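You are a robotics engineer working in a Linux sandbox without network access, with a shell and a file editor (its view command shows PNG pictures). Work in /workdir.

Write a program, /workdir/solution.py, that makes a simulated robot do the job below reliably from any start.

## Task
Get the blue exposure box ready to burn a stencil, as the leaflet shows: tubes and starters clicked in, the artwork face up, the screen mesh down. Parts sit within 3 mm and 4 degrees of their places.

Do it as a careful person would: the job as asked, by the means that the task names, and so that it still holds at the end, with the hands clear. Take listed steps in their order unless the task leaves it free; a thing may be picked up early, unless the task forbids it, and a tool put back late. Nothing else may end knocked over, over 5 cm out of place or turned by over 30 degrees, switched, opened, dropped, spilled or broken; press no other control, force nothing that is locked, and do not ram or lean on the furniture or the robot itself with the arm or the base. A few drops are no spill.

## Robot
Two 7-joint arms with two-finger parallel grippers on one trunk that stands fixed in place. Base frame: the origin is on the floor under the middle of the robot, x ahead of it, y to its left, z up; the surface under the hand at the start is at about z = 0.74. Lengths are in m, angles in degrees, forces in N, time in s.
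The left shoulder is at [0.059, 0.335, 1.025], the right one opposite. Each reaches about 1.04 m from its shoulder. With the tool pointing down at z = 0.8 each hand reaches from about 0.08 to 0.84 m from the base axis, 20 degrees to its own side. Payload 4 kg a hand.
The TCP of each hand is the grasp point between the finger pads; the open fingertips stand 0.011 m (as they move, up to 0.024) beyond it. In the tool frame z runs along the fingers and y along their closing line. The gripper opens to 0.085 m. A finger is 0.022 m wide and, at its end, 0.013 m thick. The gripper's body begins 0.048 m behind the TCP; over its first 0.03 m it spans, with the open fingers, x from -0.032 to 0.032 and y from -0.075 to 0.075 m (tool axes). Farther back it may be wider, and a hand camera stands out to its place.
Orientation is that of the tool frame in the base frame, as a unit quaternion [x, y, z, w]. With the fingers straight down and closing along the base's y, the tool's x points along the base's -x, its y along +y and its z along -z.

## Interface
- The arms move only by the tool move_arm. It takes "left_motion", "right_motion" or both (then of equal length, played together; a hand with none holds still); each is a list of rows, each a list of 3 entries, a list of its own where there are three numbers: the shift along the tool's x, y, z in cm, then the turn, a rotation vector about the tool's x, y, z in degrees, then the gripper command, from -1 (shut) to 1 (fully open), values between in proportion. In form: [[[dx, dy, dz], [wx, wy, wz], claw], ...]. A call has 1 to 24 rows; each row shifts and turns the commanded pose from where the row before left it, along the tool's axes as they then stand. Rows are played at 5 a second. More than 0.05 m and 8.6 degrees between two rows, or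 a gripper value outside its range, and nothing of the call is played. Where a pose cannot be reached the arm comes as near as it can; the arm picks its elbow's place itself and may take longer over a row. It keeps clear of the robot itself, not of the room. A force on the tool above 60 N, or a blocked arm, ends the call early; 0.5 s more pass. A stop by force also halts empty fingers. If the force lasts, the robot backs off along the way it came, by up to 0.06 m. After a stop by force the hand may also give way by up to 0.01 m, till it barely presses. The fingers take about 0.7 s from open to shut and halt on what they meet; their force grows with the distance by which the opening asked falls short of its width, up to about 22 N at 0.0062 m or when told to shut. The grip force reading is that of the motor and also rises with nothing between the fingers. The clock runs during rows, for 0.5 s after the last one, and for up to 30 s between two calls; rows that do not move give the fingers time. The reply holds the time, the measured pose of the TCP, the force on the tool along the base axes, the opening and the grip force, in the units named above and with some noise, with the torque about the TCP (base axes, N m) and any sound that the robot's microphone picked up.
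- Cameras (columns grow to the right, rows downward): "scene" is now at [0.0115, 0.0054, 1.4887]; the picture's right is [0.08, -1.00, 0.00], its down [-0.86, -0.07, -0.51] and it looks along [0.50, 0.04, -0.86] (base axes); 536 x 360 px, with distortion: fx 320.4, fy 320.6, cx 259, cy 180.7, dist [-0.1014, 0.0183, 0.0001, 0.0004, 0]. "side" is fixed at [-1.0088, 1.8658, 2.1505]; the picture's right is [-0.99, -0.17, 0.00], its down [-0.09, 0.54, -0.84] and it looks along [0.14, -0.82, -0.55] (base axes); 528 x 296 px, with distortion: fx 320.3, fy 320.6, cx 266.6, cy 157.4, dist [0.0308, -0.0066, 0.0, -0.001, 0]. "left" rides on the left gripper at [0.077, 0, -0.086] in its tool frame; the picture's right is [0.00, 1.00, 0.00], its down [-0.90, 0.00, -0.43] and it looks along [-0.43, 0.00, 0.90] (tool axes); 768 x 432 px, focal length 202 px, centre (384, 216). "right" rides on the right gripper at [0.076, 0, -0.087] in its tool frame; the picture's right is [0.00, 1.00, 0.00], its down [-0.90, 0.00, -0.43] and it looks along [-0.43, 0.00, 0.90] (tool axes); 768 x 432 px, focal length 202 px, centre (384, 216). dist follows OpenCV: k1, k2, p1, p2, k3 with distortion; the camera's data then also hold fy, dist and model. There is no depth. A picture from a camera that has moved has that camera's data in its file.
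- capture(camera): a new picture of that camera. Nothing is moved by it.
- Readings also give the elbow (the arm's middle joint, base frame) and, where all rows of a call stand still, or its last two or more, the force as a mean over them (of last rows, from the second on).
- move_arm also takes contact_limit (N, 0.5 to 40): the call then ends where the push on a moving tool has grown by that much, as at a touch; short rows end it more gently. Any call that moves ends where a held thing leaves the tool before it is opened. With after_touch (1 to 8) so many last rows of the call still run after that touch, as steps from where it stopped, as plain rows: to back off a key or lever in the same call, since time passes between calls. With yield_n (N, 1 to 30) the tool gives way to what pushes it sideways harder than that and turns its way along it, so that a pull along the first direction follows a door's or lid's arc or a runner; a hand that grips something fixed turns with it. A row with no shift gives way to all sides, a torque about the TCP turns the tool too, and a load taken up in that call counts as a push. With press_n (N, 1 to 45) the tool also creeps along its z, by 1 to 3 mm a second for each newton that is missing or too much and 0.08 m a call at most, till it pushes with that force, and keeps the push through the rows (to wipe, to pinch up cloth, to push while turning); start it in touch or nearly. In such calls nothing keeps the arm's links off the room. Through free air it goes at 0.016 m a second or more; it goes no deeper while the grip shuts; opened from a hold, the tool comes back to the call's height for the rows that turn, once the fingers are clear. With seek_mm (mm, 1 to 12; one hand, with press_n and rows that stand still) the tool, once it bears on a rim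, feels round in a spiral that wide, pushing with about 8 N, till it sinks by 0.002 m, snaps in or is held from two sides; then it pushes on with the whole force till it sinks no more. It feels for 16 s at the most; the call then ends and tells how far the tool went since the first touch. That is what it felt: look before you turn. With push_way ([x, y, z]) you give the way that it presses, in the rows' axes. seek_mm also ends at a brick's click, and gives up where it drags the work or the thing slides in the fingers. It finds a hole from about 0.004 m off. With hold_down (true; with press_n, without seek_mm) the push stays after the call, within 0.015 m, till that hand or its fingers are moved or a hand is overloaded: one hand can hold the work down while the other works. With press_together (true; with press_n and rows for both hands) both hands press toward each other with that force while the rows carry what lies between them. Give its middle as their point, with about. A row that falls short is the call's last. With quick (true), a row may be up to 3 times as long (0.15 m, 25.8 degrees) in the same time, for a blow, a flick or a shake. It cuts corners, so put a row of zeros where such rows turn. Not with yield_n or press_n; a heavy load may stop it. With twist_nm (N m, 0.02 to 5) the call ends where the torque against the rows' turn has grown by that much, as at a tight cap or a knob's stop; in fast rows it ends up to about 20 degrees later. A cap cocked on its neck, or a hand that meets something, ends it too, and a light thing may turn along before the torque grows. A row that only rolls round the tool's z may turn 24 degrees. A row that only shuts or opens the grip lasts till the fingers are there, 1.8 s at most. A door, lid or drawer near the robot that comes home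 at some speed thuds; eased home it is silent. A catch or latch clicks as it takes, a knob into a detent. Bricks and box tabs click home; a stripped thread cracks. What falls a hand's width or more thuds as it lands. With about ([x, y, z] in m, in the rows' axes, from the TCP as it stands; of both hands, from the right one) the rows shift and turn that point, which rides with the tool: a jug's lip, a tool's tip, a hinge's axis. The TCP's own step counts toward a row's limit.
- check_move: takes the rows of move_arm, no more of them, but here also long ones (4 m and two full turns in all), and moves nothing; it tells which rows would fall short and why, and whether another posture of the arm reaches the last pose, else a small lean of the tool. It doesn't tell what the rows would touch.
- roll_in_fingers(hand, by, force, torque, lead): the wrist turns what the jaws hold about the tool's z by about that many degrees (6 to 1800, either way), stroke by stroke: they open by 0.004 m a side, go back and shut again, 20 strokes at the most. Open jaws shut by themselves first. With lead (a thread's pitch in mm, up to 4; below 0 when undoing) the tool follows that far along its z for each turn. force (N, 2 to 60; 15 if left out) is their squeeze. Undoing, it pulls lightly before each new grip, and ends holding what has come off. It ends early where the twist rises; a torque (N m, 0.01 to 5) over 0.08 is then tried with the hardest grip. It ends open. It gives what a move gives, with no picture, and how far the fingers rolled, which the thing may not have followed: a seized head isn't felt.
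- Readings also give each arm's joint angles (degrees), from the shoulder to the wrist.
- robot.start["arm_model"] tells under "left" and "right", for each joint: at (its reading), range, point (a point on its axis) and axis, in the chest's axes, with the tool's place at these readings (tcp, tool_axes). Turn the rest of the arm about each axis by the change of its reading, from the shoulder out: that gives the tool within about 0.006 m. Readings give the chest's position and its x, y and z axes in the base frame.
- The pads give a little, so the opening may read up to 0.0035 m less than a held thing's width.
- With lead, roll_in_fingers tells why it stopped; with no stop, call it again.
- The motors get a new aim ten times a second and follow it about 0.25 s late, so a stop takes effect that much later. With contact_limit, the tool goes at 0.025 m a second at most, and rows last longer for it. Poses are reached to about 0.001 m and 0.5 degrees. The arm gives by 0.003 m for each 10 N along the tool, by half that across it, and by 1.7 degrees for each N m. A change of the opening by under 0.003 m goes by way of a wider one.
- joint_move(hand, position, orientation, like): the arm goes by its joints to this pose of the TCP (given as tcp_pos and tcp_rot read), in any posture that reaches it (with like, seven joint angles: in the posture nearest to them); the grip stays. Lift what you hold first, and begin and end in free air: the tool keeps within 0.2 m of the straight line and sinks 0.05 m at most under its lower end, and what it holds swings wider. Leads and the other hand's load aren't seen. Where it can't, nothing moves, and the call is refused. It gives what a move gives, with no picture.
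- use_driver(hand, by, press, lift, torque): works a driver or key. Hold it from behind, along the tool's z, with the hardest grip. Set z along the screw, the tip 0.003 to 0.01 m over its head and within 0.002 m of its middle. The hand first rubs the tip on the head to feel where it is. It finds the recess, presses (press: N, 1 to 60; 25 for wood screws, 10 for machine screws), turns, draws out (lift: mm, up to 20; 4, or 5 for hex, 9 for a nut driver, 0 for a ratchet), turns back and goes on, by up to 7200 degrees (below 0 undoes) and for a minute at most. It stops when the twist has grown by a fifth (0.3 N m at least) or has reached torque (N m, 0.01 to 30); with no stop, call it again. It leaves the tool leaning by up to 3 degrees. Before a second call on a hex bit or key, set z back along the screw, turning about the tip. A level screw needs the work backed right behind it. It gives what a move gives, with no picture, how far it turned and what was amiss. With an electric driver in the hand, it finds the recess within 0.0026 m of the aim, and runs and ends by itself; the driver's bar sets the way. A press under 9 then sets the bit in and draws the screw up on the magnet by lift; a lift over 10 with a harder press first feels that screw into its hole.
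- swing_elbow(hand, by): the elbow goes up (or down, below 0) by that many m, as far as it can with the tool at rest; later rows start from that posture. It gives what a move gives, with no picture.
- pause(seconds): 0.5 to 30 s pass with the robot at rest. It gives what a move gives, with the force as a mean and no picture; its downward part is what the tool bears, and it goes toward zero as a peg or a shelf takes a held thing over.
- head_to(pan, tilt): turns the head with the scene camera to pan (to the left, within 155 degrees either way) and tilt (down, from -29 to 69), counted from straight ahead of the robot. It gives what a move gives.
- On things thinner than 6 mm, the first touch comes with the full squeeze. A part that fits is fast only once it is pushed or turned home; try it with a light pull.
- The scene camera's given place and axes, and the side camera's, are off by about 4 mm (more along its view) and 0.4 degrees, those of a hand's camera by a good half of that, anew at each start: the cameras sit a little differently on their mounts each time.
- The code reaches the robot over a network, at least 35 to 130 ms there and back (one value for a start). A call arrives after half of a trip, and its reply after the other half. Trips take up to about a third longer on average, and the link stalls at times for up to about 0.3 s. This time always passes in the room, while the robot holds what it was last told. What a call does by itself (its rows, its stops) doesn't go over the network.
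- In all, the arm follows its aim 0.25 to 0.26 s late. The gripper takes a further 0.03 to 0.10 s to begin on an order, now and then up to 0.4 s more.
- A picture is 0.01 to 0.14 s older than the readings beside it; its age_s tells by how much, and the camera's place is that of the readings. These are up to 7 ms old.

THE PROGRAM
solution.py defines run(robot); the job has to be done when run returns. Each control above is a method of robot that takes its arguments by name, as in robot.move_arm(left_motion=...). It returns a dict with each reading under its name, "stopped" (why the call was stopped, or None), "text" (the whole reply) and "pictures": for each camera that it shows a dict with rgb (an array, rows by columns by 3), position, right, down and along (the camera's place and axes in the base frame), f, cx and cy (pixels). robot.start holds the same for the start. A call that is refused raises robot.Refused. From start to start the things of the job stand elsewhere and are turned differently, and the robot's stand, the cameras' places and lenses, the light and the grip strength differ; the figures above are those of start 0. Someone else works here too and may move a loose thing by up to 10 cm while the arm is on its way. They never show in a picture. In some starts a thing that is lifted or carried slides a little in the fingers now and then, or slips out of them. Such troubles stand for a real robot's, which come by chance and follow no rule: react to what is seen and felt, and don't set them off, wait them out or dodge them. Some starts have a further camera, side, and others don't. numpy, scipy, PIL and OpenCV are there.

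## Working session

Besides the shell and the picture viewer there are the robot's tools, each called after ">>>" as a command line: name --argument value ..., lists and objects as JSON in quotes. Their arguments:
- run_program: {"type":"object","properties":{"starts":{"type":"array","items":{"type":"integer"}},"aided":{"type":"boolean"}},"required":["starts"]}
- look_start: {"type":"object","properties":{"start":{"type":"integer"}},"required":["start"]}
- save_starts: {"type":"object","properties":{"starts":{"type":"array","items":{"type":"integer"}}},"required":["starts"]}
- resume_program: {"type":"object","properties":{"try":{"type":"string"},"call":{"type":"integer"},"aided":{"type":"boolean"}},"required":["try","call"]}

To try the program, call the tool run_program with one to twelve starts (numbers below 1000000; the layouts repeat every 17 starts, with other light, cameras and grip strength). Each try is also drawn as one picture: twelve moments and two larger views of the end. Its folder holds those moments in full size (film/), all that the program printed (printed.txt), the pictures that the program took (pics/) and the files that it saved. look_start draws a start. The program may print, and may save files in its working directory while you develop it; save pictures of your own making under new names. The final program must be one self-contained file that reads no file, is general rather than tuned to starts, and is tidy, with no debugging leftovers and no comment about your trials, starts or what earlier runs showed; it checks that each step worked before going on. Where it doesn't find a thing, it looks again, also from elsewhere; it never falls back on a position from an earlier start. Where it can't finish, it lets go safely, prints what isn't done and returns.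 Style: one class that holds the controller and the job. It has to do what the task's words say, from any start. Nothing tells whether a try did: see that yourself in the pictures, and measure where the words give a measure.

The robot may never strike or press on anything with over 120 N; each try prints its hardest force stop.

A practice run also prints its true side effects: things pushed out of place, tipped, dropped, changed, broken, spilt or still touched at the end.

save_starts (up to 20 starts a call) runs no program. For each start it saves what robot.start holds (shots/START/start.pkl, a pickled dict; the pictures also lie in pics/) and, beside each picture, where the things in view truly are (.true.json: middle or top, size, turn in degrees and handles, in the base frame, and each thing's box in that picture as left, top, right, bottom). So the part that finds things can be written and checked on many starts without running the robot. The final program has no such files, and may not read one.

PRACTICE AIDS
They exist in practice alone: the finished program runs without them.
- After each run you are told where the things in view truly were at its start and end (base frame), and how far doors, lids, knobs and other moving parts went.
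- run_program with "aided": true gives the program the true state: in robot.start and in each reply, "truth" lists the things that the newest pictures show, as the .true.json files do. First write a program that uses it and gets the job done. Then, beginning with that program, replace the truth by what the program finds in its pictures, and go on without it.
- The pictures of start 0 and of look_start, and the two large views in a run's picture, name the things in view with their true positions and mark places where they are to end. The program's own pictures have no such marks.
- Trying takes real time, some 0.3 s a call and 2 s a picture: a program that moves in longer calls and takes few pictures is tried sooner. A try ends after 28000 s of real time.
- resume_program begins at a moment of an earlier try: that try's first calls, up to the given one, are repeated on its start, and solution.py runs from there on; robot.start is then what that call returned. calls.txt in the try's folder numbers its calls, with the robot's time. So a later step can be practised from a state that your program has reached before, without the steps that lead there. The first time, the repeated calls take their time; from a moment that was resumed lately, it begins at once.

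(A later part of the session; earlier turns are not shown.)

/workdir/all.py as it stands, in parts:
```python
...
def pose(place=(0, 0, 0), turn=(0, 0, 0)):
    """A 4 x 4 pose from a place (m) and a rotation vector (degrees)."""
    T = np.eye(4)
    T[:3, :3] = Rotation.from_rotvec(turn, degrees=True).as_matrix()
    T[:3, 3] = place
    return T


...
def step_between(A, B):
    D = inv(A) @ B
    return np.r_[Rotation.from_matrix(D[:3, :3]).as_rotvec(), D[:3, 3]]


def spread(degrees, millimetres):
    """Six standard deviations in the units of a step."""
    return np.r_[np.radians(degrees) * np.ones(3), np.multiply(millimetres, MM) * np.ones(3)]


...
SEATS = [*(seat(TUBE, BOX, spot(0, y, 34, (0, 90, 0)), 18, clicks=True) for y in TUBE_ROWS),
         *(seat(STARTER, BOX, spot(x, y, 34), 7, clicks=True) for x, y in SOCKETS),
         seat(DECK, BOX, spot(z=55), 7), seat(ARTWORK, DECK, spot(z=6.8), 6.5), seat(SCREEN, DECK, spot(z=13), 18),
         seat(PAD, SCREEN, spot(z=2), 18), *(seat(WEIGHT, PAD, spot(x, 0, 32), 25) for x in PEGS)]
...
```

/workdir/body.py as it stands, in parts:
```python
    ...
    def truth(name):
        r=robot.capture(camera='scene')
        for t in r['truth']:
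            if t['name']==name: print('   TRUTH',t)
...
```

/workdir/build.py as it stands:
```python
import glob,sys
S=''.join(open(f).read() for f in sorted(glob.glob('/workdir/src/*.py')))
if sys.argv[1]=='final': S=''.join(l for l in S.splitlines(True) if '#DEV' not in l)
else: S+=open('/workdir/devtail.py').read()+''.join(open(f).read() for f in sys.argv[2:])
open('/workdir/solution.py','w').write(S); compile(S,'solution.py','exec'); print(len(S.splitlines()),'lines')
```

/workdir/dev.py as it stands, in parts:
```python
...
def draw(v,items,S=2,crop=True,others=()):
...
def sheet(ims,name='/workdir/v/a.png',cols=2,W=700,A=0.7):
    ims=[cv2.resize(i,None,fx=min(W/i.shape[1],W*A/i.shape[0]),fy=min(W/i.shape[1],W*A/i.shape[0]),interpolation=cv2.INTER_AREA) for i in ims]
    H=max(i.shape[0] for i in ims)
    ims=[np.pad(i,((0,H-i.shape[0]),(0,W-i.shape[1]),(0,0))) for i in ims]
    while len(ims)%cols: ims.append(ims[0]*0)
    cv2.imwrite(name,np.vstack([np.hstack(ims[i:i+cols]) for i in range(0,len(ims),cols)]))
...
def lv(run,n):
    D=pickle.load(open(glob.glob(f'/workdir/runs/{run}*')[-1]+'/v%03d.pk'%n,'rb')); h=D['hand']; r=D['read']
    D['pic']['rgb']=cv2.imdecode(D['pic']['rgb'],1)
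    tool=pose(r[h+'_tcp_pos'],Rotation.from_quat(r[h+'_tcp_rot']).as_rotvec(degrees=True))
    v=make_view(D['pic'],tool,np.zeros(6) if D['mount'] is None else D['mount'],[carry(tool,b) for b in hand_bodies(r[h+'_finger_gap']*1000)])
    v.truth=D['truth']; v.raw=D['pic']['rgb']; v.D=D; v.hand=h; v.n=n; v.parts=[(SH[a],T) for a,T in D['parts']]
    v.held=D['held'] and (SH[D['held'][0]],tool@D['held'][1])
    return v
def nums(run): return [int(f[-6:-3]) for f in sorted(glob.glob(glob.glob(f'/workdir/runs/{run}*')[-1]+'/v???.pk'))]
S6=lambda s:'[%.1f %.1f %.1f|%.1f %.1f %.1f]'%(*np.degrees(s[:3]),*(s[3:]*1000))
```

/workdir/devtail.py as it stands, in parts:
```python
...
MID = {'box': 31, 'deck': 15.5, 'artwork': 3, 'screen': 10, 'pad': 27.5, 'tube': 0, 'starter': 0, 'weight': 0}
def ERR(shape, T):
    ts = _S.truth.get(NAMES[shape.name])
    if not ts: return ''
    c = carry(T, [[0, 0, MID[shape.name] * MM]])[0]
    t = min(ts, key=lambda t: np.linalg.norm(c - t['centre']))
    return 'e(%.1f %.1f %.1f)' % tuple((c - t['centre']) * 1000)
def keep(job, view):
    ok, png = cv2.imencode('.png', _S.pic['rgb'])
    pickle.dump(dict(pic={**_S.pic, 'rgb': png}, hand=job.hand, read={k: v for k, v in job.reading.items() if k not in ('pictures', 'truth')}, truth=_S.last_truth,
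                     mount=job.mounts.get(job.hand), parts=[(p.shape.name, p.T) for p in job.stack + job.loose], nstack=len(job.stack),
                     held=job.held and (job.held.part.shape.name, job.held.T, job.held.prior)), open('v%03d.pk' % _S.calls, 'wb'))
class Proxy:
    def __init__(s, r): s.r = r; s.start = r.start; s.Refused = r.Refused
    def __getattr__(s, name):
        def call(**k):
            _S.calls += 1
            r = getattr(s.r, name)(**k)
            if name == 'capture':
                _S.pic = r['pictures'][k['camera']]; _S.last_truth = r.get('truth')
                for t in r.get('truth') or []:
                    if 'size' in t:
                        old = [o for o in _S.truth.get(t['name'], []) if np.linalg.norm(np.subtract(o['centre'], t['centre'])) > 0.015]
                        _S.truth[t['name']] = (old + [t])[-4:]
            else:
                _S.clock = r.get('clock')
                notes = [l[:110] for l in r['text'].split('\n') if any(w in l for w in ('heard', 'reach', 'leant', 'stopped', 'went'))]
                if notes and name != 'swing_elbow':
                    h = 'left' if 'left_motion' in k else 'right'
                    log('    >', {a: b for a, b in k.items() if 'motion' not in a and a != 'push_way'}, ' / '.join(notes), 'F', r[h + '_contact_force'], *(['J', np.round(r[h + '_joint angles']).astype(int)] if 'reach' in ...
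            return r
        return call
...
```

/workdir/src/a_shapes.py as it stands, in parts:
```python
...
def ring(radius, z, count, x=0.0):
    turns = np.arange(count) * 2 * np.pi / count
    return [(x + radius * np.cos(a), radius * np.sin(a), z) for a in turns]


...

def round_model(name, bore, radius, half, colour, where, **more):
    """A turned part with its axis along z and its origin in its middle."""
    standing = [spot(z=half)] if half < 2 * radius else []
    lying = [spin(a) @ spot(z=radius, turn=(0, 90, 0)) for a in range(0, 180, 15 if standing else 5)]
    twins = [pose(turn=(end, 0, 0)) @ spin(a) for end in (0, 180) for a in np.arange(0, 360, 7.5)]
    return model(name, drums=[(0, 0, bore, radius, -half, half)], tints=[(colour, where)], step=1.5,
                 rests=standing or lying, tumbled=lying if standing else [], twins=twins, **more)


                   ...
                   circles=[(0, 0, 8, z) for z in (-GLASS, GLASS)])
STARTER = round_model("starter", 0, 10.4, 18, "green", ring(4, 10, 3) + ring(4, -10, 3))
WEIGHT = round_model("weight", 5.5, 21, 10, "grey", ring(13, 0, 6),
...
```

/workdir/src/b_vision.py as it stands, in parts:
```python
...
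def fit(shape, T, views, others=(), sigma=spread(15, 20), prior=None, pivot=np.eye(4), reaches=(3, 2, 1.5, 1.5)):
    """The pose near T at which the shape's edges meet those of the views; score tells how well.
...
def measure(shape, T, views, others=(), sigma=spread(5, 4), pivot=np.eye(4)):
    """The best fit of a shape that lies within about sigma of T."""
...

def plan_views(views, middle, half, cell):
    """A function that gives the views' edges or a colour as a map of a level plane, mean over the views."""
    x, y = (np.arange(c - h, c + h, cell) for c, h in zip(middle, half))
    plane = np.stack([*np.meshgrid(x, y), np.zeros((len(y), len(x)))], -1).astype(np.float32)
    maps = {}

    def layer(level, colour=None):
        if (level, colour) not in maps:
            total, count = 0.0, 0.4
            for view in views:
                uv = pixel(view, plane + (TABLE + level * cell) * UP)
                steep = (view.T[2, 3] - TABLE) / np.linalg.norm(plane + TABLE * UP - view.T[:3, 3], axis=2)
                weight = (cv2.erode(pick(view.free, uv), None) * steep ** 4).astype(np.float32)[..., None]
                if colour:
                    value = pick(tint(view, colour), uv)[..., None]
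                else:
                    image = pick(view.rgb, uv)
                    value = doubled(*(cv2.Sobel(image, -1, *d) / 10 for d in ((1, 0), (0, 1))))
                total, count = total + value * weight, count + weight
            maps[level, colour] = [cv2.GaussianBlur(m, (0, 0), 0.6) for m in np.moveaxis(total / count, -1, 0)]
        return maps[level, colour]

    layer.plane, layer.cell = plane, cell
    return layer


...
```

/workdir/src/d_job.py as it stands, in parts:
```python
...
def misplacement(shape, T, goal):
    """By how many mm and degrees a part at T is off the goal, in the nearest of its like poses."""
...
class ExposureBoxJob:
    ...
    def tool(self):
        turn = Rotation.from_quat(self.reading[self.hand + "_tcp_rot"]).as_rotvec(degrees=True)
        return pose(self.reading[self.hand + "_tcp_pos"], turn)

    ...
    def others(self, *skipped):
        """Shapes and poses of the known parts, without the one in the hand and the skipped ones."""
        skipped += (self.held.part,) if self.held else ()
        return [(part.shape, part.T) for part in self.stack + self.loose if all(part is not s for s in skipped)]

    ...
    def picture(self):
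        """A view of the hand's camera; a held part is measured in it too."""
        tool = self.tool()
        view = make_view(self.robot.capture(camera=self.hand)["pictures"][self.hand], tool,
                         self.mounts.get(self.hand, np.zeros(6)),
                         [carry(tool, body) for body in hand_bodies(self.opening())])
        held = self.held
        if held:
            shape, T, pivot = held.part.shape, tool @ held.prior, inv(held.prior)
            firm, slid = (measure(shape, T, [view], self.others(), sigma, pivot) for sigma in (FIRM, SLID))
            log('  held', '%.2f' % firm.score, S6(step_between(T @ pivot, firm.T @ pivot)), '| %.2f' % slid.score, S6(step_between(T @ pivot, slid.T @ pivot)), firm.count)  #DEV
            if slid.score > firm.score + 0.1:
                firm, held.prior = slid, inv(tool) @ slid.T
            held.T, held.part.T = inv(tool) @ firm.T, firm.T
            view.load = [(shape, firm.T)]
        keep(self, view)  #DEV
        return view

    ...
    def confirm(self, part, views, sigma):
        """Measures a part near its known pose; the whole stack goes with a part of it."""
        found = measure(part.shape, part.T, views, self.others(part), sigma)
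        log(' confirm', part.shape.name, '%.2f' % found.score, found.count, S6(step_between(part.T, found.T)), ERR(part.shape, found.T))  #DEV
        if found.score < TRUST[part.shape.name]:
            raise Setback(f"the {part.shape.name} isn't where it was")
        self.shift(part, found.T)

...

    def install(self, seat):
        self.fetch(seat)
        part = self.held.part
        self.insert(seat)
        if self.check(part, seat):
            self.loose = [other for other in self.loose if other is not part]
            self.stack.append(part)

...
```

```bash
cd /workdir && python - <<'E'
import re
p='src/a_shapes.py'; s=open(p).read()
s=s.replace('''def round_model(name, bore, radius, half, colour, where, **more):
    """A turned part with its axis along z and its origin in its middle."""
''','''def round_model(name, bore, radius, half, colour, where, chamfer=0.0, **more):
    """A turned part with its axis along z and its origin in its middle."""
    drums = [(0, 0, bore, radius - cut, chamfer - cut - half, half - chamfer + cut) for cut in {0.0, chamfer}]
''')
s=s.replace('''drums=[(0, 0, bore, radius, -half, half)], tints''','''drums=drums, tints''')
s=s.replace('''STARTER = round_model("starter", 0, 10.4, 18, "green", ring(4, 10, 3) + ring(4, -10, 3))''','''STARTER = round_model("starter", 0, 10.35, 18, "green", ring(4, 10, 3) + ring(4, -10, 3), chamfer=1.5)''')
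open(p,'w').write(s)
E
cat > q3.py <<'E'
from dev import *
import glob
print(STARTER.drums*1000)
# weights close up
ims=[]
for f in sorted(glob.glob('runs/008_start0/*')): print(os.path.basename(f),end=' ')
E
python q3.py; grep -h "held" runs/013_start3*/log.txt runs/012*/log.txt | awk '{print $3, $10, $NF}' | awk '$3>100 && $2>$1+0.08' | head -30
```

```text
[[  0.     0.     0.    10.35 -16.5   16.5 ]
 [  0.     0.     0.     8.85 -18.    18.  ]]
art_after.pkl art_after.png art_held.pkl art_held.png art_lift.pkl art_lift.png art_near.pkl art_near.png art_pre.pkl art_pre.png calls.txt deck_after.pkl deck_after.png deck_held.pkl deck_held.png deck_lift.pkl deck_lift.png deck_near.pkl deck_near.png deck_pre.pkl deck_pre.png film film.png pad_after.pkl pad_after.png pad_held.pkl pad_held.png pad_lift.pkl pad_lift.png pad_near.pkl pad_near.png pad_pre.pkl pad_pre.png pics printed.txt screen_after.pkl screen_after.png screen_held.pkl screen_held.png screen_lift.pkl screen_lift.png screen_near.pkl screen_near.png screen_pre.pkl screen_pre.png solution.py w1_after.pkl w1_after.png w1_held.pkl w1_held.png w1_lift.pkl w1_lift.png w1_near.pkl w1_near.png w1_pre.pkl w1_pre.png w2_after.pkl w2_after.png w2_held.pkl w2_held.png w2_lift.pkl w2_lift.png w2_near.pkl w2_near.png w2_pre.pkl w2_pre.png 0.56 0.76 124
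0.33 0.45 125
0.55 0.68 124
0.51 0.62 110
```

```bash
cd /workdir && python - <<'E'
p='src/b_vision.py'; s=open(p).read()
s=s.replace('''def plan_views(views''','''def straightened(shape, found, views, others):
    """A small part's tilt is hard to see: it counts as standing straight where that fits nearly as well."""
    if shape.tumbled and abs(found.T[2, 2]) > 0.98:
        straight = fit(shape, pose(found.T[:3, 3]), views, others, spread(0.01, 3))
        if straight.score > found.score - 0.04:
            return straight
    return found


def plan_views(views''',1)
open(p,'w').write(s)
p='src/d_job.py'; s=open(p).read()
s=s.replace('''        found = measure(part.shape, part.T, views, self.others(part), sigma)
''','''        others = self.others(part)
        found = straightened(part.shape, measure(part.shape, part.T, views, others, sigma), views, others)
''')
s=s.replace("slid.T @ pivot)), firm.count)  #DEV","slid.T @ pivot)), firm.count, ERR(shape, T, tool))  #DEV")
s=s.replace("if slid.score > firm.score + 0.1:","if slid.score > firm.score + 0.08 + 4 / (slid.count + 1):")
s=s.replace('''        keep(self, view)  #DEV
''','''        keep(self, view)  #DEV
''')
s=s.replace('''    def install(self, seat):
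''','''    def install(self, seat):
        dump(self)  #DEV
''')
open(p,'w').write(s)
p='devtail.py'; s=open(p).read()
s=s.replace("def ERR(shape, T):","def ERR(shape, T, tool=None):")
s=s.replace("    return 'e(%.1f %.1f %.1f)' % tuple((c - t['centre']) * 1000)","""    if tool is not None: return 'true-prior(%.1f %.1f %.1f) tilt %s' % (*(tool[:3, :3].T @ (t['centre'] - c) * 1000), t.get('tilt'))
    return 'e(%.1f %.1f %.1f)' % tuple((c - t['centre']) * 1000)""")
s=s.replace("class Proxy:","""def dump(job):
    pickle.dump(dict(hand=job.hand, mounts=job.mounts, stack=[(p.shape.name, p.T) for p in job.stack], loose=[(p.shape.name, p.T) for p in job.loose], clutter=job.clutter, clock=_S.clock), open('s%03d.pk' % _S.calls, 'wb'))
class Proxy:""")
# truth: newest sighting wins
s=s.replace("""                for t in r.get('truth') or []:
                    if 'size' in t:
                        old = [o for o in _S.truth.get(t['name'], []) if np.linalg.norm(np.subtract(o['centre'], t['centre'])) > 0.015]
                        _S.truth[t['name']] = (old + [t])[-4:]""","""                for t in r.get('truth') or []:
                    if 'size' in t:
                        old = [o for o in _S.truth.get(t['name'], []) if np.linalg.norm(np.subtract(o['centre'], t['centre'])) > 0.015]
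                        _S.truth[t['name']] = (old + [t])[-8:]""")
open(p,'w').write(s)
E
cat > q1.py <<'E'
from dev import *
for run,ns in (('013_start39',None),):
    ns=[n for n in nums(run) if 185<n<192]
    vs=[lv(run,n) for n in ns]; print(ns)
    v=vs[-1]; box=v.parts[0][1]; T=box@SEATS[2].T
    oth=v.parts[:3]
    f=measure(STARTER,T,vs,oth,spread(2,2)); g=straightened(STARTER,f,vs,oth)
    print(f.score,S6(step_between(T,f.T)),g.score,g.T[:3,3]-T[:3,3],misplacement(STARTER,g.T,T))
    sheet([draw(v,[(STARTER,g.T)],S=6,others=oth) for v in vs],cols=3,W=400,A=1)
E
python q1.py; python build.py dev
```

```text
[189, 191]
0.6448143874520215 [-1.0 0.3 0.1|0.2 0.4 -0.8] 0.6280406045820469 [ 0. -0. -0.] (np.float64(1.147777272262307), np.float64(0.161552166427491))
1400 lines
```

>>> run_program --starts '[40,41,42,43,44,45,46,47,48,49,50]' --aided true

```text
start 40: the simulator could not run this start; take another

start 41: the program ran to its end; ended at 1186 s after 472 calls; force stops 0; side effects: none; picture: runs/014_start41/film.png
truly, at the start (base frame, m): exposure box middle [0.622, 0.041, 0.771], turned -173.0 degrees; window deck middle [0.669, 0.487, 0.773], turned 80.0 degrees; artwork plate middle [0.476, 0.403, 0.761], turned -88.0 degrees; coated screen middle [0.659, -0.21, 0.768], turned -90.0 degrees; pressure pad middle [0.527, -0.17, 0.775], turned -90.0 degrees; ring weight middle [0.43, 0.508, 0.758], turned 38.0 degrees; ring weight middle [0.515, 0.186, 0.75], turned 6.0 degrees; lamp tube middle [0.431, -0.024, 0.752], turned -77.0 degrees; lamp tube middle [0.536, -0.342, 0.756], turned -71.0 degrees; lamp starter middle [0.451, -0.255, 0.766], turned 51.0 degrees; lamp starter middle [0.416, -0.38, 0.758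], turned 129.0 degrees; deck board middle [0.576, 0.406, 0.749], turned -88.0 degrees; lamp board middle [0.562, -0.21, 0.75], turned -90.0 degrees; leaflet middle [0.906, 0.107, 0.873], turned -95.0 degrees
truly, at the end (base frame, m): exposure box middle [0.622, 0.041, 0.771], turned -173.0 degrees; window deck middle [0.622, 0.042, 0.81], turned 7.0 degrees; artwork plate middle [0.623, 0.041, 0.805], turned 7.0 degrees; coated screen middle [0.622, 0.043, 0.818], turned -173.0 degrees; pressure pad middle [0.623, 0.044, 0.837], turned -173.0 degrees; ring weight middle [0.432, 0.512, 0.758], turned 33.0 degrees; ring weight middle [0.515, 0.186, 0.75], turned 6.0 degrees; lamp tube middle [0.627, -0.004, 0.774], turned 7.0 degrees; deck board middle [0.576, 0.406, 0.749], turned -88.0 degrees; lamp board middle [0.562, -0.21, 0.75], turned -90.0 degrees
Not done: weight, weight (the weight slipped out of the fingers).

start 42: the simulator could not run this start; take another

start 43: the simulator could not run this start; take another

start 44: the simulator could not run this start; take another

start 45: the simulator could not run this start; take another

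start 46: the simulator could not run this start; take another

start 47: the simulator could not run this start; take another

start 48: the simulator could not run this start; take another

start 49: the program ran to its end; ended at 484 s after 189 calls; force stops 0; side effects: none; picture: runs/014_start49/film.png
truly, at the start (base frame, m): exposure box middle [0.548, 0.15, 0.771], turned 12.0 degrees; window deck middle [0.757, 0.458, 0.773], turned 71.0 degrees; artwork plate middle [0.525, 0.403, 0.761], turned -90.0 degrees; coated screen middle [0.741, -0.253, 0.768], turned 179.0 degrees; pressure pad middle [0.625, -0.414, 0.772], turned 50.0 degrees; ring weight middle [0.48, 0.602, 0.75], turned 162.0 degrees; ring weight middle [0.589, 0.312, 0.758], turned -175.0 degrees; lamp tube middle [0.475, -0.183, 0.76], turned -95.0 degrees; lamp tube middle [0.596, -0.049, 0.748], turned -176.0 degrees; lamp starter middle [0.592, 0.014, 0.758], turned 56.0 degrees; lamp starter middle [0.416, -0.293, 0.758], turned -49.0 degrees; lamp board middle [0.624, -0.236, 0.75], turned -95.0 degrees; deck board middle [0.625, 0.403, 0.749], turned -90.0 degrees
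truly, at the end (base frame, m): exposure box middle [0.548, 0.15, 0.771], turned 12.0 degrees; window deck middle [0.757, 0.458, 0.773], turned 71.0 degrees; artwork plate middle [0.525, 0.403, 0.761], turned -90.0 degrees; coated screen middle [0.741, -0.253, 0.768], turned 179.0 degrees; pressure pad middle [0.625, -0.414, 0.772], turned 50.0 degrees; ring weight middle [0.48, 0.602, 0.75], turned 162.0 degrees; ring weight middle [0.589, 0.312, 0.758], turned -175.0 degrees; lamp tube middle [0.547, 0.154, 0.774], turned -169.0 degrees; lamp tube middle [0.538, 0.195, 0.774], turned -168.0 degrees; lamp starter middle [0.513, 0.096, 0.773], turned 31.0 degrees; lamp starter middle [0.416, -0.293, 0.758], turned -49.0 degrees; deck board middle [0.625, 0.403, 0.749], turned -90.0 degrees; lamp board middle [0.624, -0.236, 0.75], turned -95.0 degrees
Not done: starter, starter, deck, artwork, screen, pad, weight, weight (the starter isn't where it was).

start 50: the program ran to its end; ended at 987 s after 380 calls; force stops 0; side effects: none; picture: runs/014_start50/film.png
truly, at the start (base frame, m): exposure box middle [0.688, 0.026, 0.771], turned -107.0 degrees; window deck middle [0.679, 0.407, 0.773], turned 69.0 degrees; artwork plate middle [0.494, 0.373, 0.761], turned -92.0 degrees; coated screen middle [0.774, -0.36, 0.768], turned -37.0 degrees; pressure pad middle [0.54, -0.418, 0.774], turned 18.0 degrees; ring weight middle [0.431, 0.444, 0.758], turned -165.0 degrees; ring weight middle [0.569, 0.205, 0.75], turned -94.0 degrees; lamp tube middle [0.478, -0.226, 0.76], turned -97.0 degrees; lamp tube middle [0.559, -0.218, 0.756], turned -96.0 degrees; lamp starter middle [0.498, -0.322, 0.766], turned -100.0 degrees; lamp starter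 middle [0.469, -0.072, 0.758], turned 113.0 degrees; lamp board middle [0.625, -0.283, 0.75], turned -97.0 degrees; deck board middle [0.593, 0.369, 0.749], turned -92.0 degrees
truly, at the end (base frame, m): exposure box middle [0.688, 0.026, 0.771], turned -107.0 degrees; window deck middle [0.688, 0.025, 0.81], turned 73.0 degrees; artwork plate middle [0.494, 0.373, 0.761], turned -92.0 degrees; coated screen middle [0.774, -0.36, 0.768], turned -37.0 degrees; pressure pad middle [0.54, -0.418, 0.774], turned 18.0 degrees; ring weight middle [0.431, 0.444, 0.758], turned -165.0 degrees; ring weight middle [0.569, 0.205, 0.75], turned -94.0 degrees; lamp tube middle [0.732, 0.012, 0.774], turned -107.0 degrees; lamp tube middle [0.692, 0.024, 0.774], turned -107.0 degrees; deck board middle [0.593, 0.369, 0.749], turned -92.0 degrees; lamp board middle [0.625, -0.283, 0.75], turned -97.0 degrees
Not done: deck, artwork, screen, pad, weight, weight (the starter didn't go into its seat).
```

```bash
cd /workdir; ls -d runs/014*; ls runs/014_start40 2>/dev/null | head; nproc; free -g | head -2; df -h . | tail -1; du -sh runs; awk '/plan starter/{f=1} f' runs/014_start41/log.txt | grep -v "confirm box" | cut -c1-150 | sed 's/stopped in row.*F \[/stop F [/' 
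```

```text
runs/014_start40
runs/014_start41
runs/014_start42
runs/014_start43
runs/014_start44
runs/014_start45
runs/014_start46
runs/014_start47
runs/014_start48
runs/014_start49
runs/014_start50
log.txt
pics
printed.txt
solution.py
v006.pk
v008.pk
v010.pk
v012.pk
v014.pk
v016.pk
2
               total        used        free      shared  buff/cache   available
Mem:               3           0           3           0           0           3
/dev/vda        252G  3.5G   78G   5% /
2.1G	runs
124 plan starter right 2.8 [0.01 0.   0.02] gc 0.6 tilt 13 roll 101
129  confirm starter 0.78 295 [2.0 0.6 11.9|0.8 -1.1 -0.8] e(-1.6 -2.1 -0.2)
129 plan starter right 2.9 [0.01 0.   0.02] gc 0.6 tilt 15 roll 98
131  confirm starter 0.79 440 [-0.0 0.0 0.0|0.1 0.1 0.3] e(-1.5 -2.0 0.1)
135  at grip False [-0.1 0.1 -0.2|1.8 0.2 0.2]
136  gap 20.7
139   held 0.60 [0.2 0.0 0.0|-0.4 -0.2 -0.0] | 0.65 [1.2 5.2 0.2|-7.8 -0.4 7.6] 54 true-prior(1.7 -0.2 1.4) tilt 0
141   held 0.71 [0.2 0.1 0.1|-0.5 -0.2 -0.0] | 0.71 [0.6 0.8 0.2|-2.4 0.0 2.7] 51 true-prior(1.6 0.4 0.8) tilt 0
144   held 0.49 [0.1 0.1 0.0|0.1 -0.4 -0.0] | 0.59 [-1.2 12.2 -0.5|-3.9 -0.2 1.5] 54 true-prior(2.0 -0.2 0.3) tilt 0
148  hover [-0.2 0.3 0.1|-0.6 0.2 -0.9] tilt 15 roll 47
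149     > {'contact_limit': 4} heard: snap / stopped in row 9 (right hand): the force on the tool changed by as much as was asked; the commanded pose 
149  down True True h -1.2 [-0.1 0.0 0.1|-0.3 0.2 1.2]
150   held 0.52 [-0.0 -0.0 -0.0|0.2 -0.2 -0.0] | 0.66 [1.9 6.0 0.1|3.7 -0.6 -5.5] 49 true-prior(1.3 -0.0 0.5) tilt 0
150  in seat 1.3 mm 0.2 deg h -1.2
157  confirm starter 0.61 294 [0.1 0.2 8.4|-0.5 -0.5 -0.1] e(-0.9 -1.5 0.1)
157 CHECK starter 1.2 mm 0.0 deg  173.3|0.2 0.3 -1.1] True
157 plan starter right 1.3 [0.   0.   0.02] gc 0.0 tilt 2 roll 19
161  confirm starter 0.72 295 [1.1 1.3 -7.6|0.2 -0.0 0.3] e(-1.0 -0.8 -0.4)
161 plan starter right 1.3 [0.   0.   0.02] gc 0.0 tilt 0 roll 64
163  confirm starter 0.72 443 [0.0 -0.0 0.0|0.1 -0.1 0.8] e(-0.9 -1.0 0.4)
167  at grip False [-0.0 -0.0 0.1|-0.1 -0.3 1.1]
169  gap 20.9
172   held 0.79 [0.3 0.2 0.0|-0.8 -0.7 -0.0] | 0.81 [0.3 0.9 0.0|-1.3 -0.8 0.3] 52 true-prior(0.8 0.4 -0.1) tilt 0
174   held 0.78 [0.4 0.2 0.0|-0.7 -1.0 -0.1] | 0.80 [0.7 0.8 0.0|-0.7 -1.0 -0.4] 54 true-prior(1.2 -0.1 -0.8) tilt 0
177   held 0.61 [0.2 -0.0 0.0|-0.7 -0.8 -0.0] | 0.72 [-0.2 7.7 0.1|-5.2 -0.8 3.3] 52 true-prior(0.9 0.2 -0.3) tilt 1
181  hover [-0.0 -0.0 -0.1|-0.2 0.0 -0.4] tilt 1 roll 65
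182     > {'contact_limit': 4} heard: snap / stopped in row 9 (right hand): the force on the tool changed by as much as was asked; the commanded pose 
182  down True True h -1.3 [0.4 0.1 0.4|-1.2 0.4 1.3]
183   held 0.65 [0.1 0.1 0.0|-0.8 -0.6 -0.0] | 0.71 [-0.1 -1.2 0.0|-2.8 -0.7 2.6] 40 true-prior(1.7 0.7 -0.2) tilt 0
183  in seat 1.9 mm 0.3 deg h -1.3
190  confirm starter 0.58 287 [0.0 -0.0 -28.8|0.2 1.0 0.6] e(-1.1 -1.7 0.5)
190 CHECK starter 0.8 mm 0.4 deg 173.4|-0.2 0.2 -0.7] True
190 plan deck left 3.7 [ 0.   -0.07  0.02] gc 0.0 tilt 0 roll 63
196  confirm deck 0.81 1518 [-0.4 -0.0 0.1|-0.3 0.5 0.4] e(0.4 -0.6 0.9)
196 plan deck left 3.7 [ 0.   -0.07  0.02] gc 0.0 tilt 0 roll 63
198  confirm deck 0.80 2192 [0.0 0.0 -0.0|0.1 -0.0 0.1] e(0.4 -0.5 1.0)
202  at grip False [0.0 0.2 0.2|0.1 0.5 0.3]
203  gap 38.8
206   held 0.68 [-0.2 0.1 -0.1|-0.8 -0.7 0.0] | 0.68 [-0.2 0.1 -0.1|-0.8 -0.8 0.1] 537 true-prior(0.4 -0.4 -0.0) tilt 0
208   held 0.63 [-0.0 0.0 -0.1|-0.1 -0.4 0.2] | 0.66 [-0.1 0.3 -0.1|-0.3 -0.5 0.4] 543 true-prior(0.8 0.2 1.1) tilt 0
210   held 0.65 [-0.0 -0.0 -0.0|-1.1 -0.3 0.1] | 0.65 [-0.1 -0.0 -0.0|-1.2 -0.3 0.2] 537 true-prior(-0.2 -0.4 0.8) tilt 1
213   held 0.66 [-0.1 0.1 0.0|-1.0 -0.3 -0.0] | 0.66 [-0.1 0.1 0.0|-1.1 -0.3 0.0] 538 true-prior(0.5 0.3 0.7) tilt 0
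217  hover [-0.2 0.2 -0.3|0.0 -0.2 -0.0] tilt 0 roll 29
218     > {'contact_limit': 4} stop F [-0.7,
218  down True False h 0.9 [0.2 0.1 0.2|0.0 -0.0 -1.1]
219   held 0.64 [-0.1 0.2 -0.1|-0.8 -0.3 0.0] | 0.65 [-0.2 0.2 -0.1|-1.5 -0.3 0.3] 538 true-prior(-0.3 -0.3 0.3) tilt 0
219  in seat 0.9 mm 0.3 deg h 0.9
226  confirm deck 0.77 1512 [-0.3 0.1 0.0|0.2 -0.2 -0.6] e(-0.1 -0.2 0.8)
226 CHECK deck 4.3 mm 0.5 deg 172.9|0.2 -3.8 -1.9] False
226 plan deck left 3.7 [ 0.   -0.07  0.02] gc 0.0 tilt 0 roll 29
230  confirm deck 0.78 1529 [-0.0 0.0 0.0|-0.3 0.1 -0.2] e(-0.4 -0.1 0.6)
230 plan deck left 3.7 [ 0.   -0.07  0.02] gc 0.0 tilt 0 roll 29
232  confirm deck 0.77 2202 [0.0 -0.0 0.0|0.1 0.1 -0.0] e(-0.3 -0.0 0.6)
236  at grip False [-0.2 -0.0 0.0|-0.4 -1.1 -1.3]
238  gap 38.7
241   held 0.67 [-0.1 -0.1 0.0|-0.5 -0.2 -0.0] | 0.67 [-0.0 -0.1 0.0|-0.5 -0.2 -0.1] 536 true-prior(-0.2 0.6 0.1) tilt 1
243   held 0.65 [-0.1 -0.1 0.2|-1.1 0.3 -0.2] | 0.65 [0.2 -0.3 0.1|-0.4 0.4 -0.8] 536 true-prior(-0.4 0.6 0.0) tilt 1
245   held 0.67 [-0.1 -0.2 0.0|-0.2 -0.2 -0.2] | 0.69 [0.1 -0.3 0.0|-0.2 -0.2 -0.7] 537 true-prior(0.5 0.5 0.1) tilt 8
248   held 0.65 [0.1 -0.3 -0.0|-0.3 -0.7 -0.1] | 0.65 [0.1 -0.2 -0.0|-0.4 -0.6 -0.1] 546 true-prior(0.3 0.0 0.4) tilt 0
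251  hover [-0.2 0.1 -0.1|0.1 0.1 -0.2] tilt 1 roll 29
252     > {'contact_limit': 4} stop F [-1.0,
252  down True False h 3.4 [-0.2 0.1 -0.1|-0.4 -0.6 -3.2]
253   held 0.66 [-0.1 -0.1 0.1|-0.3 -0.3 -0.2] | 0.67 [0.1 -0.3 0.1|-0.3 -0.2 -0.7] 537 true-prior(-0.0 -0.4 0.3) tilt 0
253  in seat 3.8 mm 0.5 deg h 3.8
256   held 0.67 [0.1 -0.2 0.2|-0.4 -0.6 -0.0] | 0.67 [0.2 -0.2 0.2|-0.4 -0.6 -0.1] 546 true-prior(-0.5 0.1 1.1) tilt 0
258   held 0.66 [0.3 -0.3 0.1|-0.4 -0.7 0.2] | 0.66 [0.1 -0.2 0.0|-0.5 -0.7 0.6] 545 true-prior(-0.6 -0.8 1.7) tilt 0
260   held 0.68 [0.1 -0.4 0.0|-0.7 -0.3 -0.0] | 0.69 [0.2 -0.5 0.0|-0.6 -0.3 -0.2] 538 true-prior(0.1 0.5 1.1) tilt 8
263   held 0.43 [-0.2 0.1 0.3|-1.7 0.3 -0.1] | 0.66 [1.9 0.2 0.1|-0.6 0.4 2.2] 566 true-prior(0.2 0.8 4.9) tilt 2
267  hover [-0.0 0.3 -0.0|0.3 -0.7 -1.3] tilt 2 roll 29
268     > {'contact_limit': 4} stop F [-1.0,
268  down True False h 0.8 [-0.0 0.3 0.1|0.3 -0.1 -0.8]
269   held 0.66 [0.1 -0.2 -0.1|0.1 -0.2 0.0] | 0.66 [0.0 -0.2 -0.1|0.1 -0.2 0.1] 598 true-prior(0.6 -0.1 0.5) tilt 0
269  in seat 0.9 mm 0.1 deg h 0.7
276  confirm deck 0.78 1520 [-0.4 0.2 0.1|-0.2 -0.1 -0.9] e(-0.5 0.0 0.6)
276 CHECK deck 1.9 mm 1.9 deg 172.4|-0.9 0.6 -1.6] False
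276 plan artwork left 4.3 [0.   0.   0.01] gc 0.0 tilt 1 roll -98
281  confirm artwork 0.95 626 [-0.1 0.7 -0.0|0.3 0.4 0.3] e(-0.6 0.3 0.4)
281 plan artwork left 4.3 [0.   0.   0.01] gc 0.0 tilt 1 roll -98
283  confirm artwork 0.94 924 [-0.3 0.1 0.0|-0.0 -0.1 0.3] e(-0.5 0.3 0.7)
287  at grip False [-0.2 0.3 0.5|0.3 1.7 -1.2]
289  gap 56.0
293   held 0.97 [-0.1 0.1 0.1|-0.3 -0.1 0.4] | 0.97 [-0.1 -0.0 0.1|-0.4 -0.1 0.7] 271 true-prior(-0.1 -0.6 1.0) tilt 1
295   held 0.96 [-0.2 0.0 0.2|-0.0 -0.4 0.3] | 0.96 [-0.3 -0.1 0.2|-0.1 -0.4 0.4] 271 true-prior(-0.1 0.0 0.4) tilt 1
295  confirm deck 0.73 1058 [0.2 -0.1 -0.1|-0.1 -0.1 0.4] e(-0.7 -0.2 1.0)
298   held 0.91 [-0.2 0.1 0.1|-0.0 -0.5 0.3] | 0.91 [-0.2 -0.1 0.1|-0.1 -0.5 0.5] 271 true-prior(0.8 0.3 1.0) tilt 0
298  confirm deck 0.68 1508 [0.2 0.2 0.1|-0.0 0.0 0.0] e(-0.7 -0.2 1.0)
302  hover [0.3 -0.1 0.3|-0.2 -0.9 1.2] tilt 1 roll 34
303     > {'contact_limit': 4} stop F [-0.1,
303  down True False h 0.5 [-0.2 0.0 -0.2|1.0 0.7 -0.5]
304   held 0.97 [-0.1 0.2 0.2|-0.1 -0.5 0.3] | 0.99 [-0.0 0.0 0.1|-0.3 -0.5 0.7] 250 true-prior(0.6 -0.2 1.0) tilt 0
304  in seat 1.2 mm 0.2 deg h 0.4
311  confirm deck 0.77 1219 [-0.5 -0.2 0.1|0.1 -0.1 -0.4] e(-0.6 0.8 0.6)
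311  confirm artwork 0.94 594 [-0.4 0.1 0.0|-0.1 -0.1 -0.7] e(-0.7 0.3 0.0)
311 CHECK artwork 1.0 mm 0.8 deg 1 -6.9|0.8 -0.5 0.2] False
311 plan screen right 6.6 [ 0.   -0.05  0.03] gc 0.0 tilt 0 roll 79
317  confirm screen 0.96 902 [0.0 -0.2 -0.2|-0.1 0.0 -0.5] e(-1.1 -1.1 0.2)
317 plan screen right 6.6 [ 0.   -0.05  0.03] gc 0.0 tilt 0 roll 79
319  confirm screen 0.96 1295 [0.1 0.1 0.0|-0.1 -0.1 -0.1] e(-1.0 -1.2 0.2)
323  at grip False [0.5 0.3 -0.2|0.1 -0.8 -0.6]
324  gap 22.0
327   held 0.84 [-0.8 0.0 0.1|-0.1 0.6 0.0] | 0.84 [-0.9 0.0 0.1|-0.1 0.6 -0.1] 337 true-prior(0.9 0.4 0.6) tilt 1
329   held 0.36 [0.3 -0.5 0.1|0.2 0.6 0.0] | 0.88 [-1.2 -0.3 0.2|-1.0 1.1 9.1] 340 true-prior(0.4 0.9 10.2) tilt 7
331   held 0.87 [0.2 0.1 -0.0|0.2 -0.5 -0.1] | 0.87 [0.1 0.1 -0.1|0.2 -0.6 -0.3] 361 true-prior(1.4 -1.4 -0.3) tilt 2
331  confirm deck 0.77 1150 [-0.3 0.0 -0.1|-0.8 -1.4 -0.1] e(-1.2 -0.6 0.4)
334   held 0.88 [0.1 0.0 -0.1|0.3 -0.9 -0.1] | 0.87 [-0.1 0.1 -0.1|0.2 -1.0 -0.5] 357 true-prior(2.0 -1.7 0.4) tilt 1
334  confirm deck 0.76 1358 [0.1 0.0 -0.0|0.0 0.0 0.1] e(-1.2 -0.6 0.6)
338  hover [0.2 0.0 -0.1|-0.1 -0.3 -0.2] tilt 1 roll -23
339     > {'contact_limit': 4} stop F [0.0, 
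339  down True False h -0.2 [0.1 0.1 0.2|0.0 -1.6 0.4]
340   held 0.87 [0.6 -0.2 -0.1|0.3 -0.2 -0.1] | 0.87 [0.5 -0.1 -0.1|0.3 -0.3 -0.2] 359 true-prior(1.4 -1.6 -0.4) tilt 0
340  in seat 1.4 mm 0.7 deg h 0.2
347  confirm deck 0.80 884 [0.6 0.1 -0.2|0.6 0.5 0.2] e(-0.6 -1.2 0.7)
347  confirm screen 0.90 923 [0.1 -0.1 0.0|0.4 0.0 0.0] e(-0.6 -1.2 0.3)
347 CHECK screen 1.0 mm 0.1 deg .0 -6.7|0.1 1.0 0.0] False
347 plan pad right 0.6 [0.   0.   0.05] gc 0.0 tilt 2 roll 71
351  confirm pad 0.08 630 [4.5 0.4 -0.3|-8.6 -15.6 1.0] e(16.6 -9.0 1.5)
351 SETBACK the pad isn't where it was
379 stack screen 0.79 e(0.1 -0.4 -1.2)
379 found pad 0.79 [ 0.54 -0.23  0.75] e(-1.2 -1.8 0.4)
379 found weight 0.82 [0.52 0.19 0.75] e(0.1 -0.3 -0.8)
379 found weight 0.81 [0.43 0.51 0.76] e(0.4 -0.3 0.1)
379 plan pad right 0.6 [0.   0.   0.05] gc 0.0 tilt 1 roll 58
383  confirm pad 0.78 652 [-0.5 -0.9 -0.1|0.4 -0.2 0.7] e(-1.3 -1.8 1.2)
383 plan pad right 0.6 [0.   0.   0.05] gc 0.0 tilt 0 roll 58
385  confirm pad 0.79 938 [0.0 0.1 0.0|-0.1 -0.0 -0.1] e(-1.3 -1.8 1.1)
389  at grip False [0.0 0.1 -0.0|0.6 -0.1 -0.3]
390  gap 17.9
393   held 0.72 [-0.6 -0.0 -0.2|0.5 0.5 -0.0] | 0.72 [-0.8 0.0 -0.2|0.5 0.4 -0.1] 193 true-prior(2.1 0.2 1.3) tilt 1
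395   held 0.80 [-0.5 0.0 0.0|0.1 1.1 0.1] | 0.84 [0.1 -0.1 0.0|0.2 1.6 0.5] 196 true-prior(1.6 0.1 1.2) tilt 7
397   held 0.79 [-0.8 -0.1 -0.1|0.1 0.6 0.1] | 0.81 [-0.4 -0.2 -0.1|0.1 0.9 0.4] 192 true-prior(1.5 -0.0 1.4) tilt 19
397  confirm screen 0.82 1195 [-0.2 0.5 -0.3|-1.2 -1.0 2.2] e(-0.9 -1.5 1.0)
400   held 0.71 [-0.7 0.1 -0.3|0.6 0.4 0.1] | 0.75 [-0.1 0.1 -0.4|0.5 0.9 0.7] 195 true-prior(1.6 -0.1 1.3) tilt 1
400  confirm screen 0.81 1323 [-0.0 0.0 -0.0|0.0 -0.0 -0.0] e(-0.9 -1.5 0.9)
403  hover [-0.1 -0.2 -0.2|0.3 0.3 0.1] tilt 1 roll -47
404     > {'contact_limit': 4} stop F [0.3, 
404  down True False h -0.2 [-0.2 -0.1 -0.0|0.2 -1.9 0.2]
405   held 0.78 [-0.3 0.1 -0.2|0.7 1.3 -0.0] | 0.79 [0.2 -0.1 -0.2|0.8 1.6 -0.3] 193 true-prior(1.7 -0.2 0.4) tilt 0
405  in seat 1.3 mm 0.3 deg h -0.0
412  confirm screen 0.88 543 [0.0 -0.1 0.0|0.4 0.3 -1.0] e(-0.6 -1.1 -0.1)
412  confirm pad 0.68 650 [-0.0 -0.6 -0.0|0.0 0.4 -0.8] e(-1.6 -1.0 0.6)
412 CHECK pad 1.2 mm 0.5 deg .0 -6.7|0.3 1.1 0.2] False
412 plan weight left 2.3 [0.   0.   0.01] gc 0.0 tilt 1 roll -48
418  confirm weight 0.86 359 [-0.6 1.2 0.4|-1.0 0.2 0.7] e(-0.6 -0.1 0.8)
418 plan weight left 2.3 [0.   0.   0.01] gc 0.0 tilt 0 roll -10
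420  confirm weight 0.85 537 [-0.0 0.0 0.0|0.0 -0.0 -0.2] e(-0.6 -0.1 0.7)
424  at grip False [-0.1 -0.2 -0.2|1.0 -0.7 0.2]
425  gap 38.6
427     > {} stop F [0.4, -1.7, -0.3]
427 SETBACK the weight slipped out of the fingers
454 stack pad 0.66 e(-2.6 -0.4 4.3)
454 found weight 0.79 [0.43 0.51 0.76] e(1.0 -0.3 0.3)
454 found weight 0.77 [0.52 0.19 0.75] e(0.7 0.5 -1.2)
454 plan weight left 2.3 [0.   0.   0.01] gc 0.0 tilt 1 roll 95
456 joint_move [ -6.   5.   4. 101.  -0.  74.  72.]
461  confirm weight 0.84 361 [0.1 0.8 -15.1|-0.3 0.7 0.0] e(0.5 0.4 0.4)
461 plan weight left 2.3 [0.   0.   0.01] gc 0.0 tilt 0 roll 65
463  confirm weight 0.82 539 [-0.0 0.0 -0.0|-0.1 -0.0 0.3] e(0.5 0.3 0.7)
467  at grip False [-0.3 0.0 -0.1|1.3 -0.8 -0.2]
468  gap 41.6
470     > {} stop F [1.4, -2.7, 0.0]
470 SETBACK the weight slipped out of the fingers
472 END real 2648 s, sim 1186.2
```

```bash
cd /workdir && dmesg 2>/dev/null | tail -8; for s in 40 42 43 44 45 46 47 48; do echo "== $s: $(tail -1 runs/014_start$s/log.txt | cut -c1-120) | $(ls runs/014_start$s/v*.pk | tail -1) $(cat runs/014_start$s/printed.txt | tail -2)"; done; grep -h "slipped\|SETBACK\|>" runs/014_start41/log.txt | tail -4; grep -n "^ *42[0-9]\|^ *46[7-9]\|^ *470" runs/014_start41/calls.txt | cut -c1-250
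```

```text
== 40:  48 found artwork 0.87 [0.37 0.37 0.76] e(0.1 0.5 -0.1) | runs/014_start40/v048.pk 
== 42:  51 found pad 0.77 [ 0.48 -0.17  0.75] e(-0.6 0.0 1.9) | runs/014_start42/v051.pk 
== 43:  48 found starter 0.81 [ 0.45 -0.47  0.76] e(0.8 1.4 0.4) | runs/014_start43/v048.pk 
== 44:  49 found starter 0.68 [ 0.45 -0.34  0.77] e(-1.7 -1.3 -1.3) | runs/014_start44/v049.pk 
== 45:  50 found artwork 0.80 [0.43 0.28 0.76] e(0.1 0.7 0.2) | runs/014_start45/v050.pk 
== 46:  50 found artwork 0.80 [0.29 0.33 0.76] e(0.6 1.0 0.6) | runs/014_start46/v050.pk 
== 47:  52 found weight 0.82 [0.55 0.59 0.75] e(0.1 0.2 -0.3) | runs/014_start47/v052.pk 
== 48:  48 found artwork 0.87 [0.46 0.29 0.76] e(-0.0 -0.1 0.8) | runs/014_start48/v048.pk 
427     > {} stopped in row 7 (left hand): the held thing left the tool; the commanded pose is now the measured one F [0.4, -1.7, -0.3]
427 SETBACK the weight slipped out of the fingers
470     > {} stopped in row 8 (left hand): the held thing left the tool; the commanded pose is now the measured one F [1.4, -2.7, 0.0]
470 SETBACK the weight slipped out of the fingers
420:420 1031.3 s capture
421:421 1035.1 s move_arm
422:422 1036.9 s move_arm
423:423 1038.7 s move_arm
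424:424 1042.1 s move_arm
425:425 1044.4 s move_arm
426:426 1046.9 s move_arm
427:427 1050.1 s move_arm
428:428 1052.4 s move_arm
429:429 1056.8 s move_arm
467:467 1169.5 s move_arm
468:468 1171.8 s move_arm
469:469 1174.4 s move_arm
470:470 1177.7 s move_arm
```

```bash
cd /workdir && for s in 49 50; do echo == $s; awk '/plan starter/{f=1} f' runs/014_start$s/log.txt | grep -v "confirm box\|found" | cut -c1-140 | sed 's/stopped in row.*F \[/stop F [/' | grep -v "  held" | head -60; done
```

```text
== 49
121 plan starter left 0.7 [0.   0.   0.02] gc 0.0 tilt 2 roll -34
127  confirm starter 0.77 295 [0.6 1.9 5.2|5.1 1.0 -14.4] e(0.0 0.6 0.6)
127 plan starter left 0.7 [0.   0.   0.02] gc 0.0 tilt 0 roll -36
129  confirm starter 0.78 444 [-0.0 -0.0 -0.0|-0.1 0.0 -0.4] e(-0.1 0.6 0.3)
133  at grip False [0.1 -0.2 0.2|-1.0 1.6 -0.4]
134  gap 20.6
146  hover [0.2 -0.4 -0.4|-0.4 1.3 -0.7] tilt 0 roll -65
147     > {'contact_limit': 4} heard: snap / stopped in row 9 (left hand): the force on the tool changed by as much as was asked; the comman
147  down True True h -1.4 [-0.3 -0.2 0.0|-0.2 0.1 1.4]
148  in seat 1.4 mm 0.2 deg h -1.3
155  confirm starter 0.49 270 [0.2 -0.4 25.8|-0.3 0.0 -0.9] e(-0.7 0.7 -0.3)
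155 SETBACK the starter isn't where it was
182 stack box 0.65 e(-0.5 0.2 -0.1)
182 plan starter left 1.2 [0.   0.   0.03] gc 1.0 tilt 7 roll -46
187  confirm starter 0.43 289 [-4.7 -5.7 13.3|2.4 -1.3 1.5] e(-0.3 0.4 0.1)
187 SETBACK the starter isn't where it was
189 END real 1726 s, sim 484.3
== 50
116 plan starter left 1.2 [0.   0.   0.02] gc 0.0 tilt 0 roll 30
123  confirm starter 0.82 295 [-0.2 -0.0 -0.8|-0.1 -0.8 -1.9] e(0.0 0.0 0.4)
123 plan starter left 1.2 [0.   0.   0.02] gc 0.0 tilt 0 roll -75
125  confirm starter 0.82 444 [0.0 -0.0 0.0|0.1 -0.0 0.3] e(0.1 0.0 0.7)
129  at grip False [-0.2 0.1 -0.2|-0.9 0.1 -0.4]
130  gap 20.8
142  hover [0.1 -0.2 0.1|0.2 0.4 -0.2] tilt 0 roll -2
143     > {'contact_limit': 4} heard: snap / stopped in row 8 (left hand): the force on the tool changed by as much as was asked; the comman
143  down True True h -0.3 [0.1 0.2 0.1|0.5 0.2 0.3]
144  in seat 0.6 mm 0.2 deg h -0.3
151  confirm starter 0.58 280 [0.2 -0.0 -95.2|-0.0 0.3 -0.9] e(-0.3 -0.1 0.0)
151 CHECK starter 1.3 mm 0.1 deg  107.3|0.3 0.1 -1.3] True
151 plan starter right 0.7 [0.   0.   0.02] gc 0.0 tilt 1 roll -90
157  confirm starter 0.78 295 [-0.7 0.3 -9.8|-0.2 -0.6 0.4] e(-0.0 1.3 -0.2)
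157 plan starter right 0.7 [0.   0.   0.02] gc 0.0 tilt 0 roll -84
159  confirm starter 0.78 443 [-0.0 -0.0 -0.0|-0.0 0.0 0.2] e(-0.1 1.3 -0.0)
163  at grip False [0.1 -0.1 0.1|0.1 0.5 -0.7]
164  gap 20.5
173  hover [0.1 -0.1 -0.0|-0.1 -0.3 -0.0] tilt 9 roll -54
174     > {'contact_limit': 4} stopped in row 8 (right hand): the force on the tool changed by as much as was asked; the commanded pose now 
174  down True False h 2.9 [0.1 -0.1 -0.0|-0.6 -0.6 -2.8]
175  press False h -4.4
176  in seat 4.7 mm 0.1 deg h -4.4
188  hover [0.3 0.2 -0.1|0.0 0.4 -0.3] tilt 9 roll -54
189     > {'contact_limit': 4} stopped in row 7 (right hand): the force on the tool changed by as much as was asked; the commanded pose now 
189  down True False h 3.9 [0.3 0.2 -0.1|0.2 0.7 -4.0]
190     > {'press_n': 9, 'seek_mm': 2.5} the right tool went since the first touch: [-0.0024, 0.0025, -0.0077] / stopped in row 5 (right han
190  seek h -4.4 [-0.1 0.8 -0.0|-1.9 -0.7 4.6]
191  press False h -4.9
192  in seat 5.3 mm 1.0 deg h -4.9
202  hover [0.2 -0.2 0.0|0.3 0.2 0.2] tilt 9 roll -54
203     > {'contact_limit': 4} stopped in row 8 (right hand): the force on the tool changed by as much as was asked; the commanded pose now 
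203  down True False h 3.6 [0.2 -0.2 0.0|-0.3 0.6 -3.6]
204     > {'press_n': 9, 'seek_mm': 3.0} the right tool went since the first touch: [-0.0026, 0.0019, -0.0078] / stopped in row 5 (right han
204  seek h -4.3 [-0.4 0.3 -0.3|-2.3 -0.1 4.7]
205  press False h -4.6
206  in seat 5.2 mm 0.5 deg h -4.7
218  hover [-0.1 0.1 0.2|-0.4 -0.3 1.1] tilt 9 roll -55
219     > {'contact_limit': 4} stopped in row 8 (right hand): the force on the tool changed by as much as was asked; the commanded pose now 
219  down True False h 3.0 [-0.1 0.1 0.2|-0.9 -1.1 -2.9]
220     > {'press_n': 9, 'seek_mm': 3.5} the right tool went since the first touch: [-0.0016, 0.0001, -0.0071] / stopped in row 5 (right han
220  seek h -4.5 [-0.2 -0.3 -0.5|-1.1 -0.1 4.7]
221  press False h -5.1
222  in seat 5.5 mm 0.1 deg h -5.0
223 SETBACK the starter didn't go into its seat
225     > {'contact_limit': 4} stopped in row 13 (right hand): the force on the tool changed by as much as was asked; the commanded pose now
256 stack box 0.69 e(0.3 0.4 1.0)
256 plan starter right 0.7 [0.   0.   0.02] gc 0.0 tilt 1 roll -70
261  confirm starter 0.75 296 [-1.1 0.2 7.6|-0.2 -0.8 0.3] e(0.1 1.2 0.1)
261 plan starter right 0.7 [0.   0.   0.02] gc 0.0 tilt 0 roll -99
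263  confirm starter 0.76 444 [-0.0 -0.0 0.0|0.0 -0.0 -0.1] e(0.1 1.2 0.1)
267  at grip False [-0.2 0.2 0.0|-1.1 -1.0 0.4]
268  gap 20.6
280  hover [0.2 -0.0 0.2|0.5 0.4 0.3] tilt 0 roll -55
281     > {'contact_limit': 4} heard: snap / stopped in row 9 (right hand): the force on the tool changed by as much as was asked; the comma
281  down True True h -1.0 [-0.0 0.0 0.2|-0.1 -0.2 1.0]
282  in seat 1.0 mm 0.1 deg h -1.0
289  confirm starter 0.65 273 [0.0 -0.1 -72.6|0.4 -0.0 0.1] e(0.0 1.5 0.1)
289 CHECK starter 1.1 mm 0.0 deg 107.2|-0.3 0.2 -1.0] True
289 plan deck left 3.7 [ 0.   -0.07  0.02] gc 0.0 tilt 0 roll 59
```

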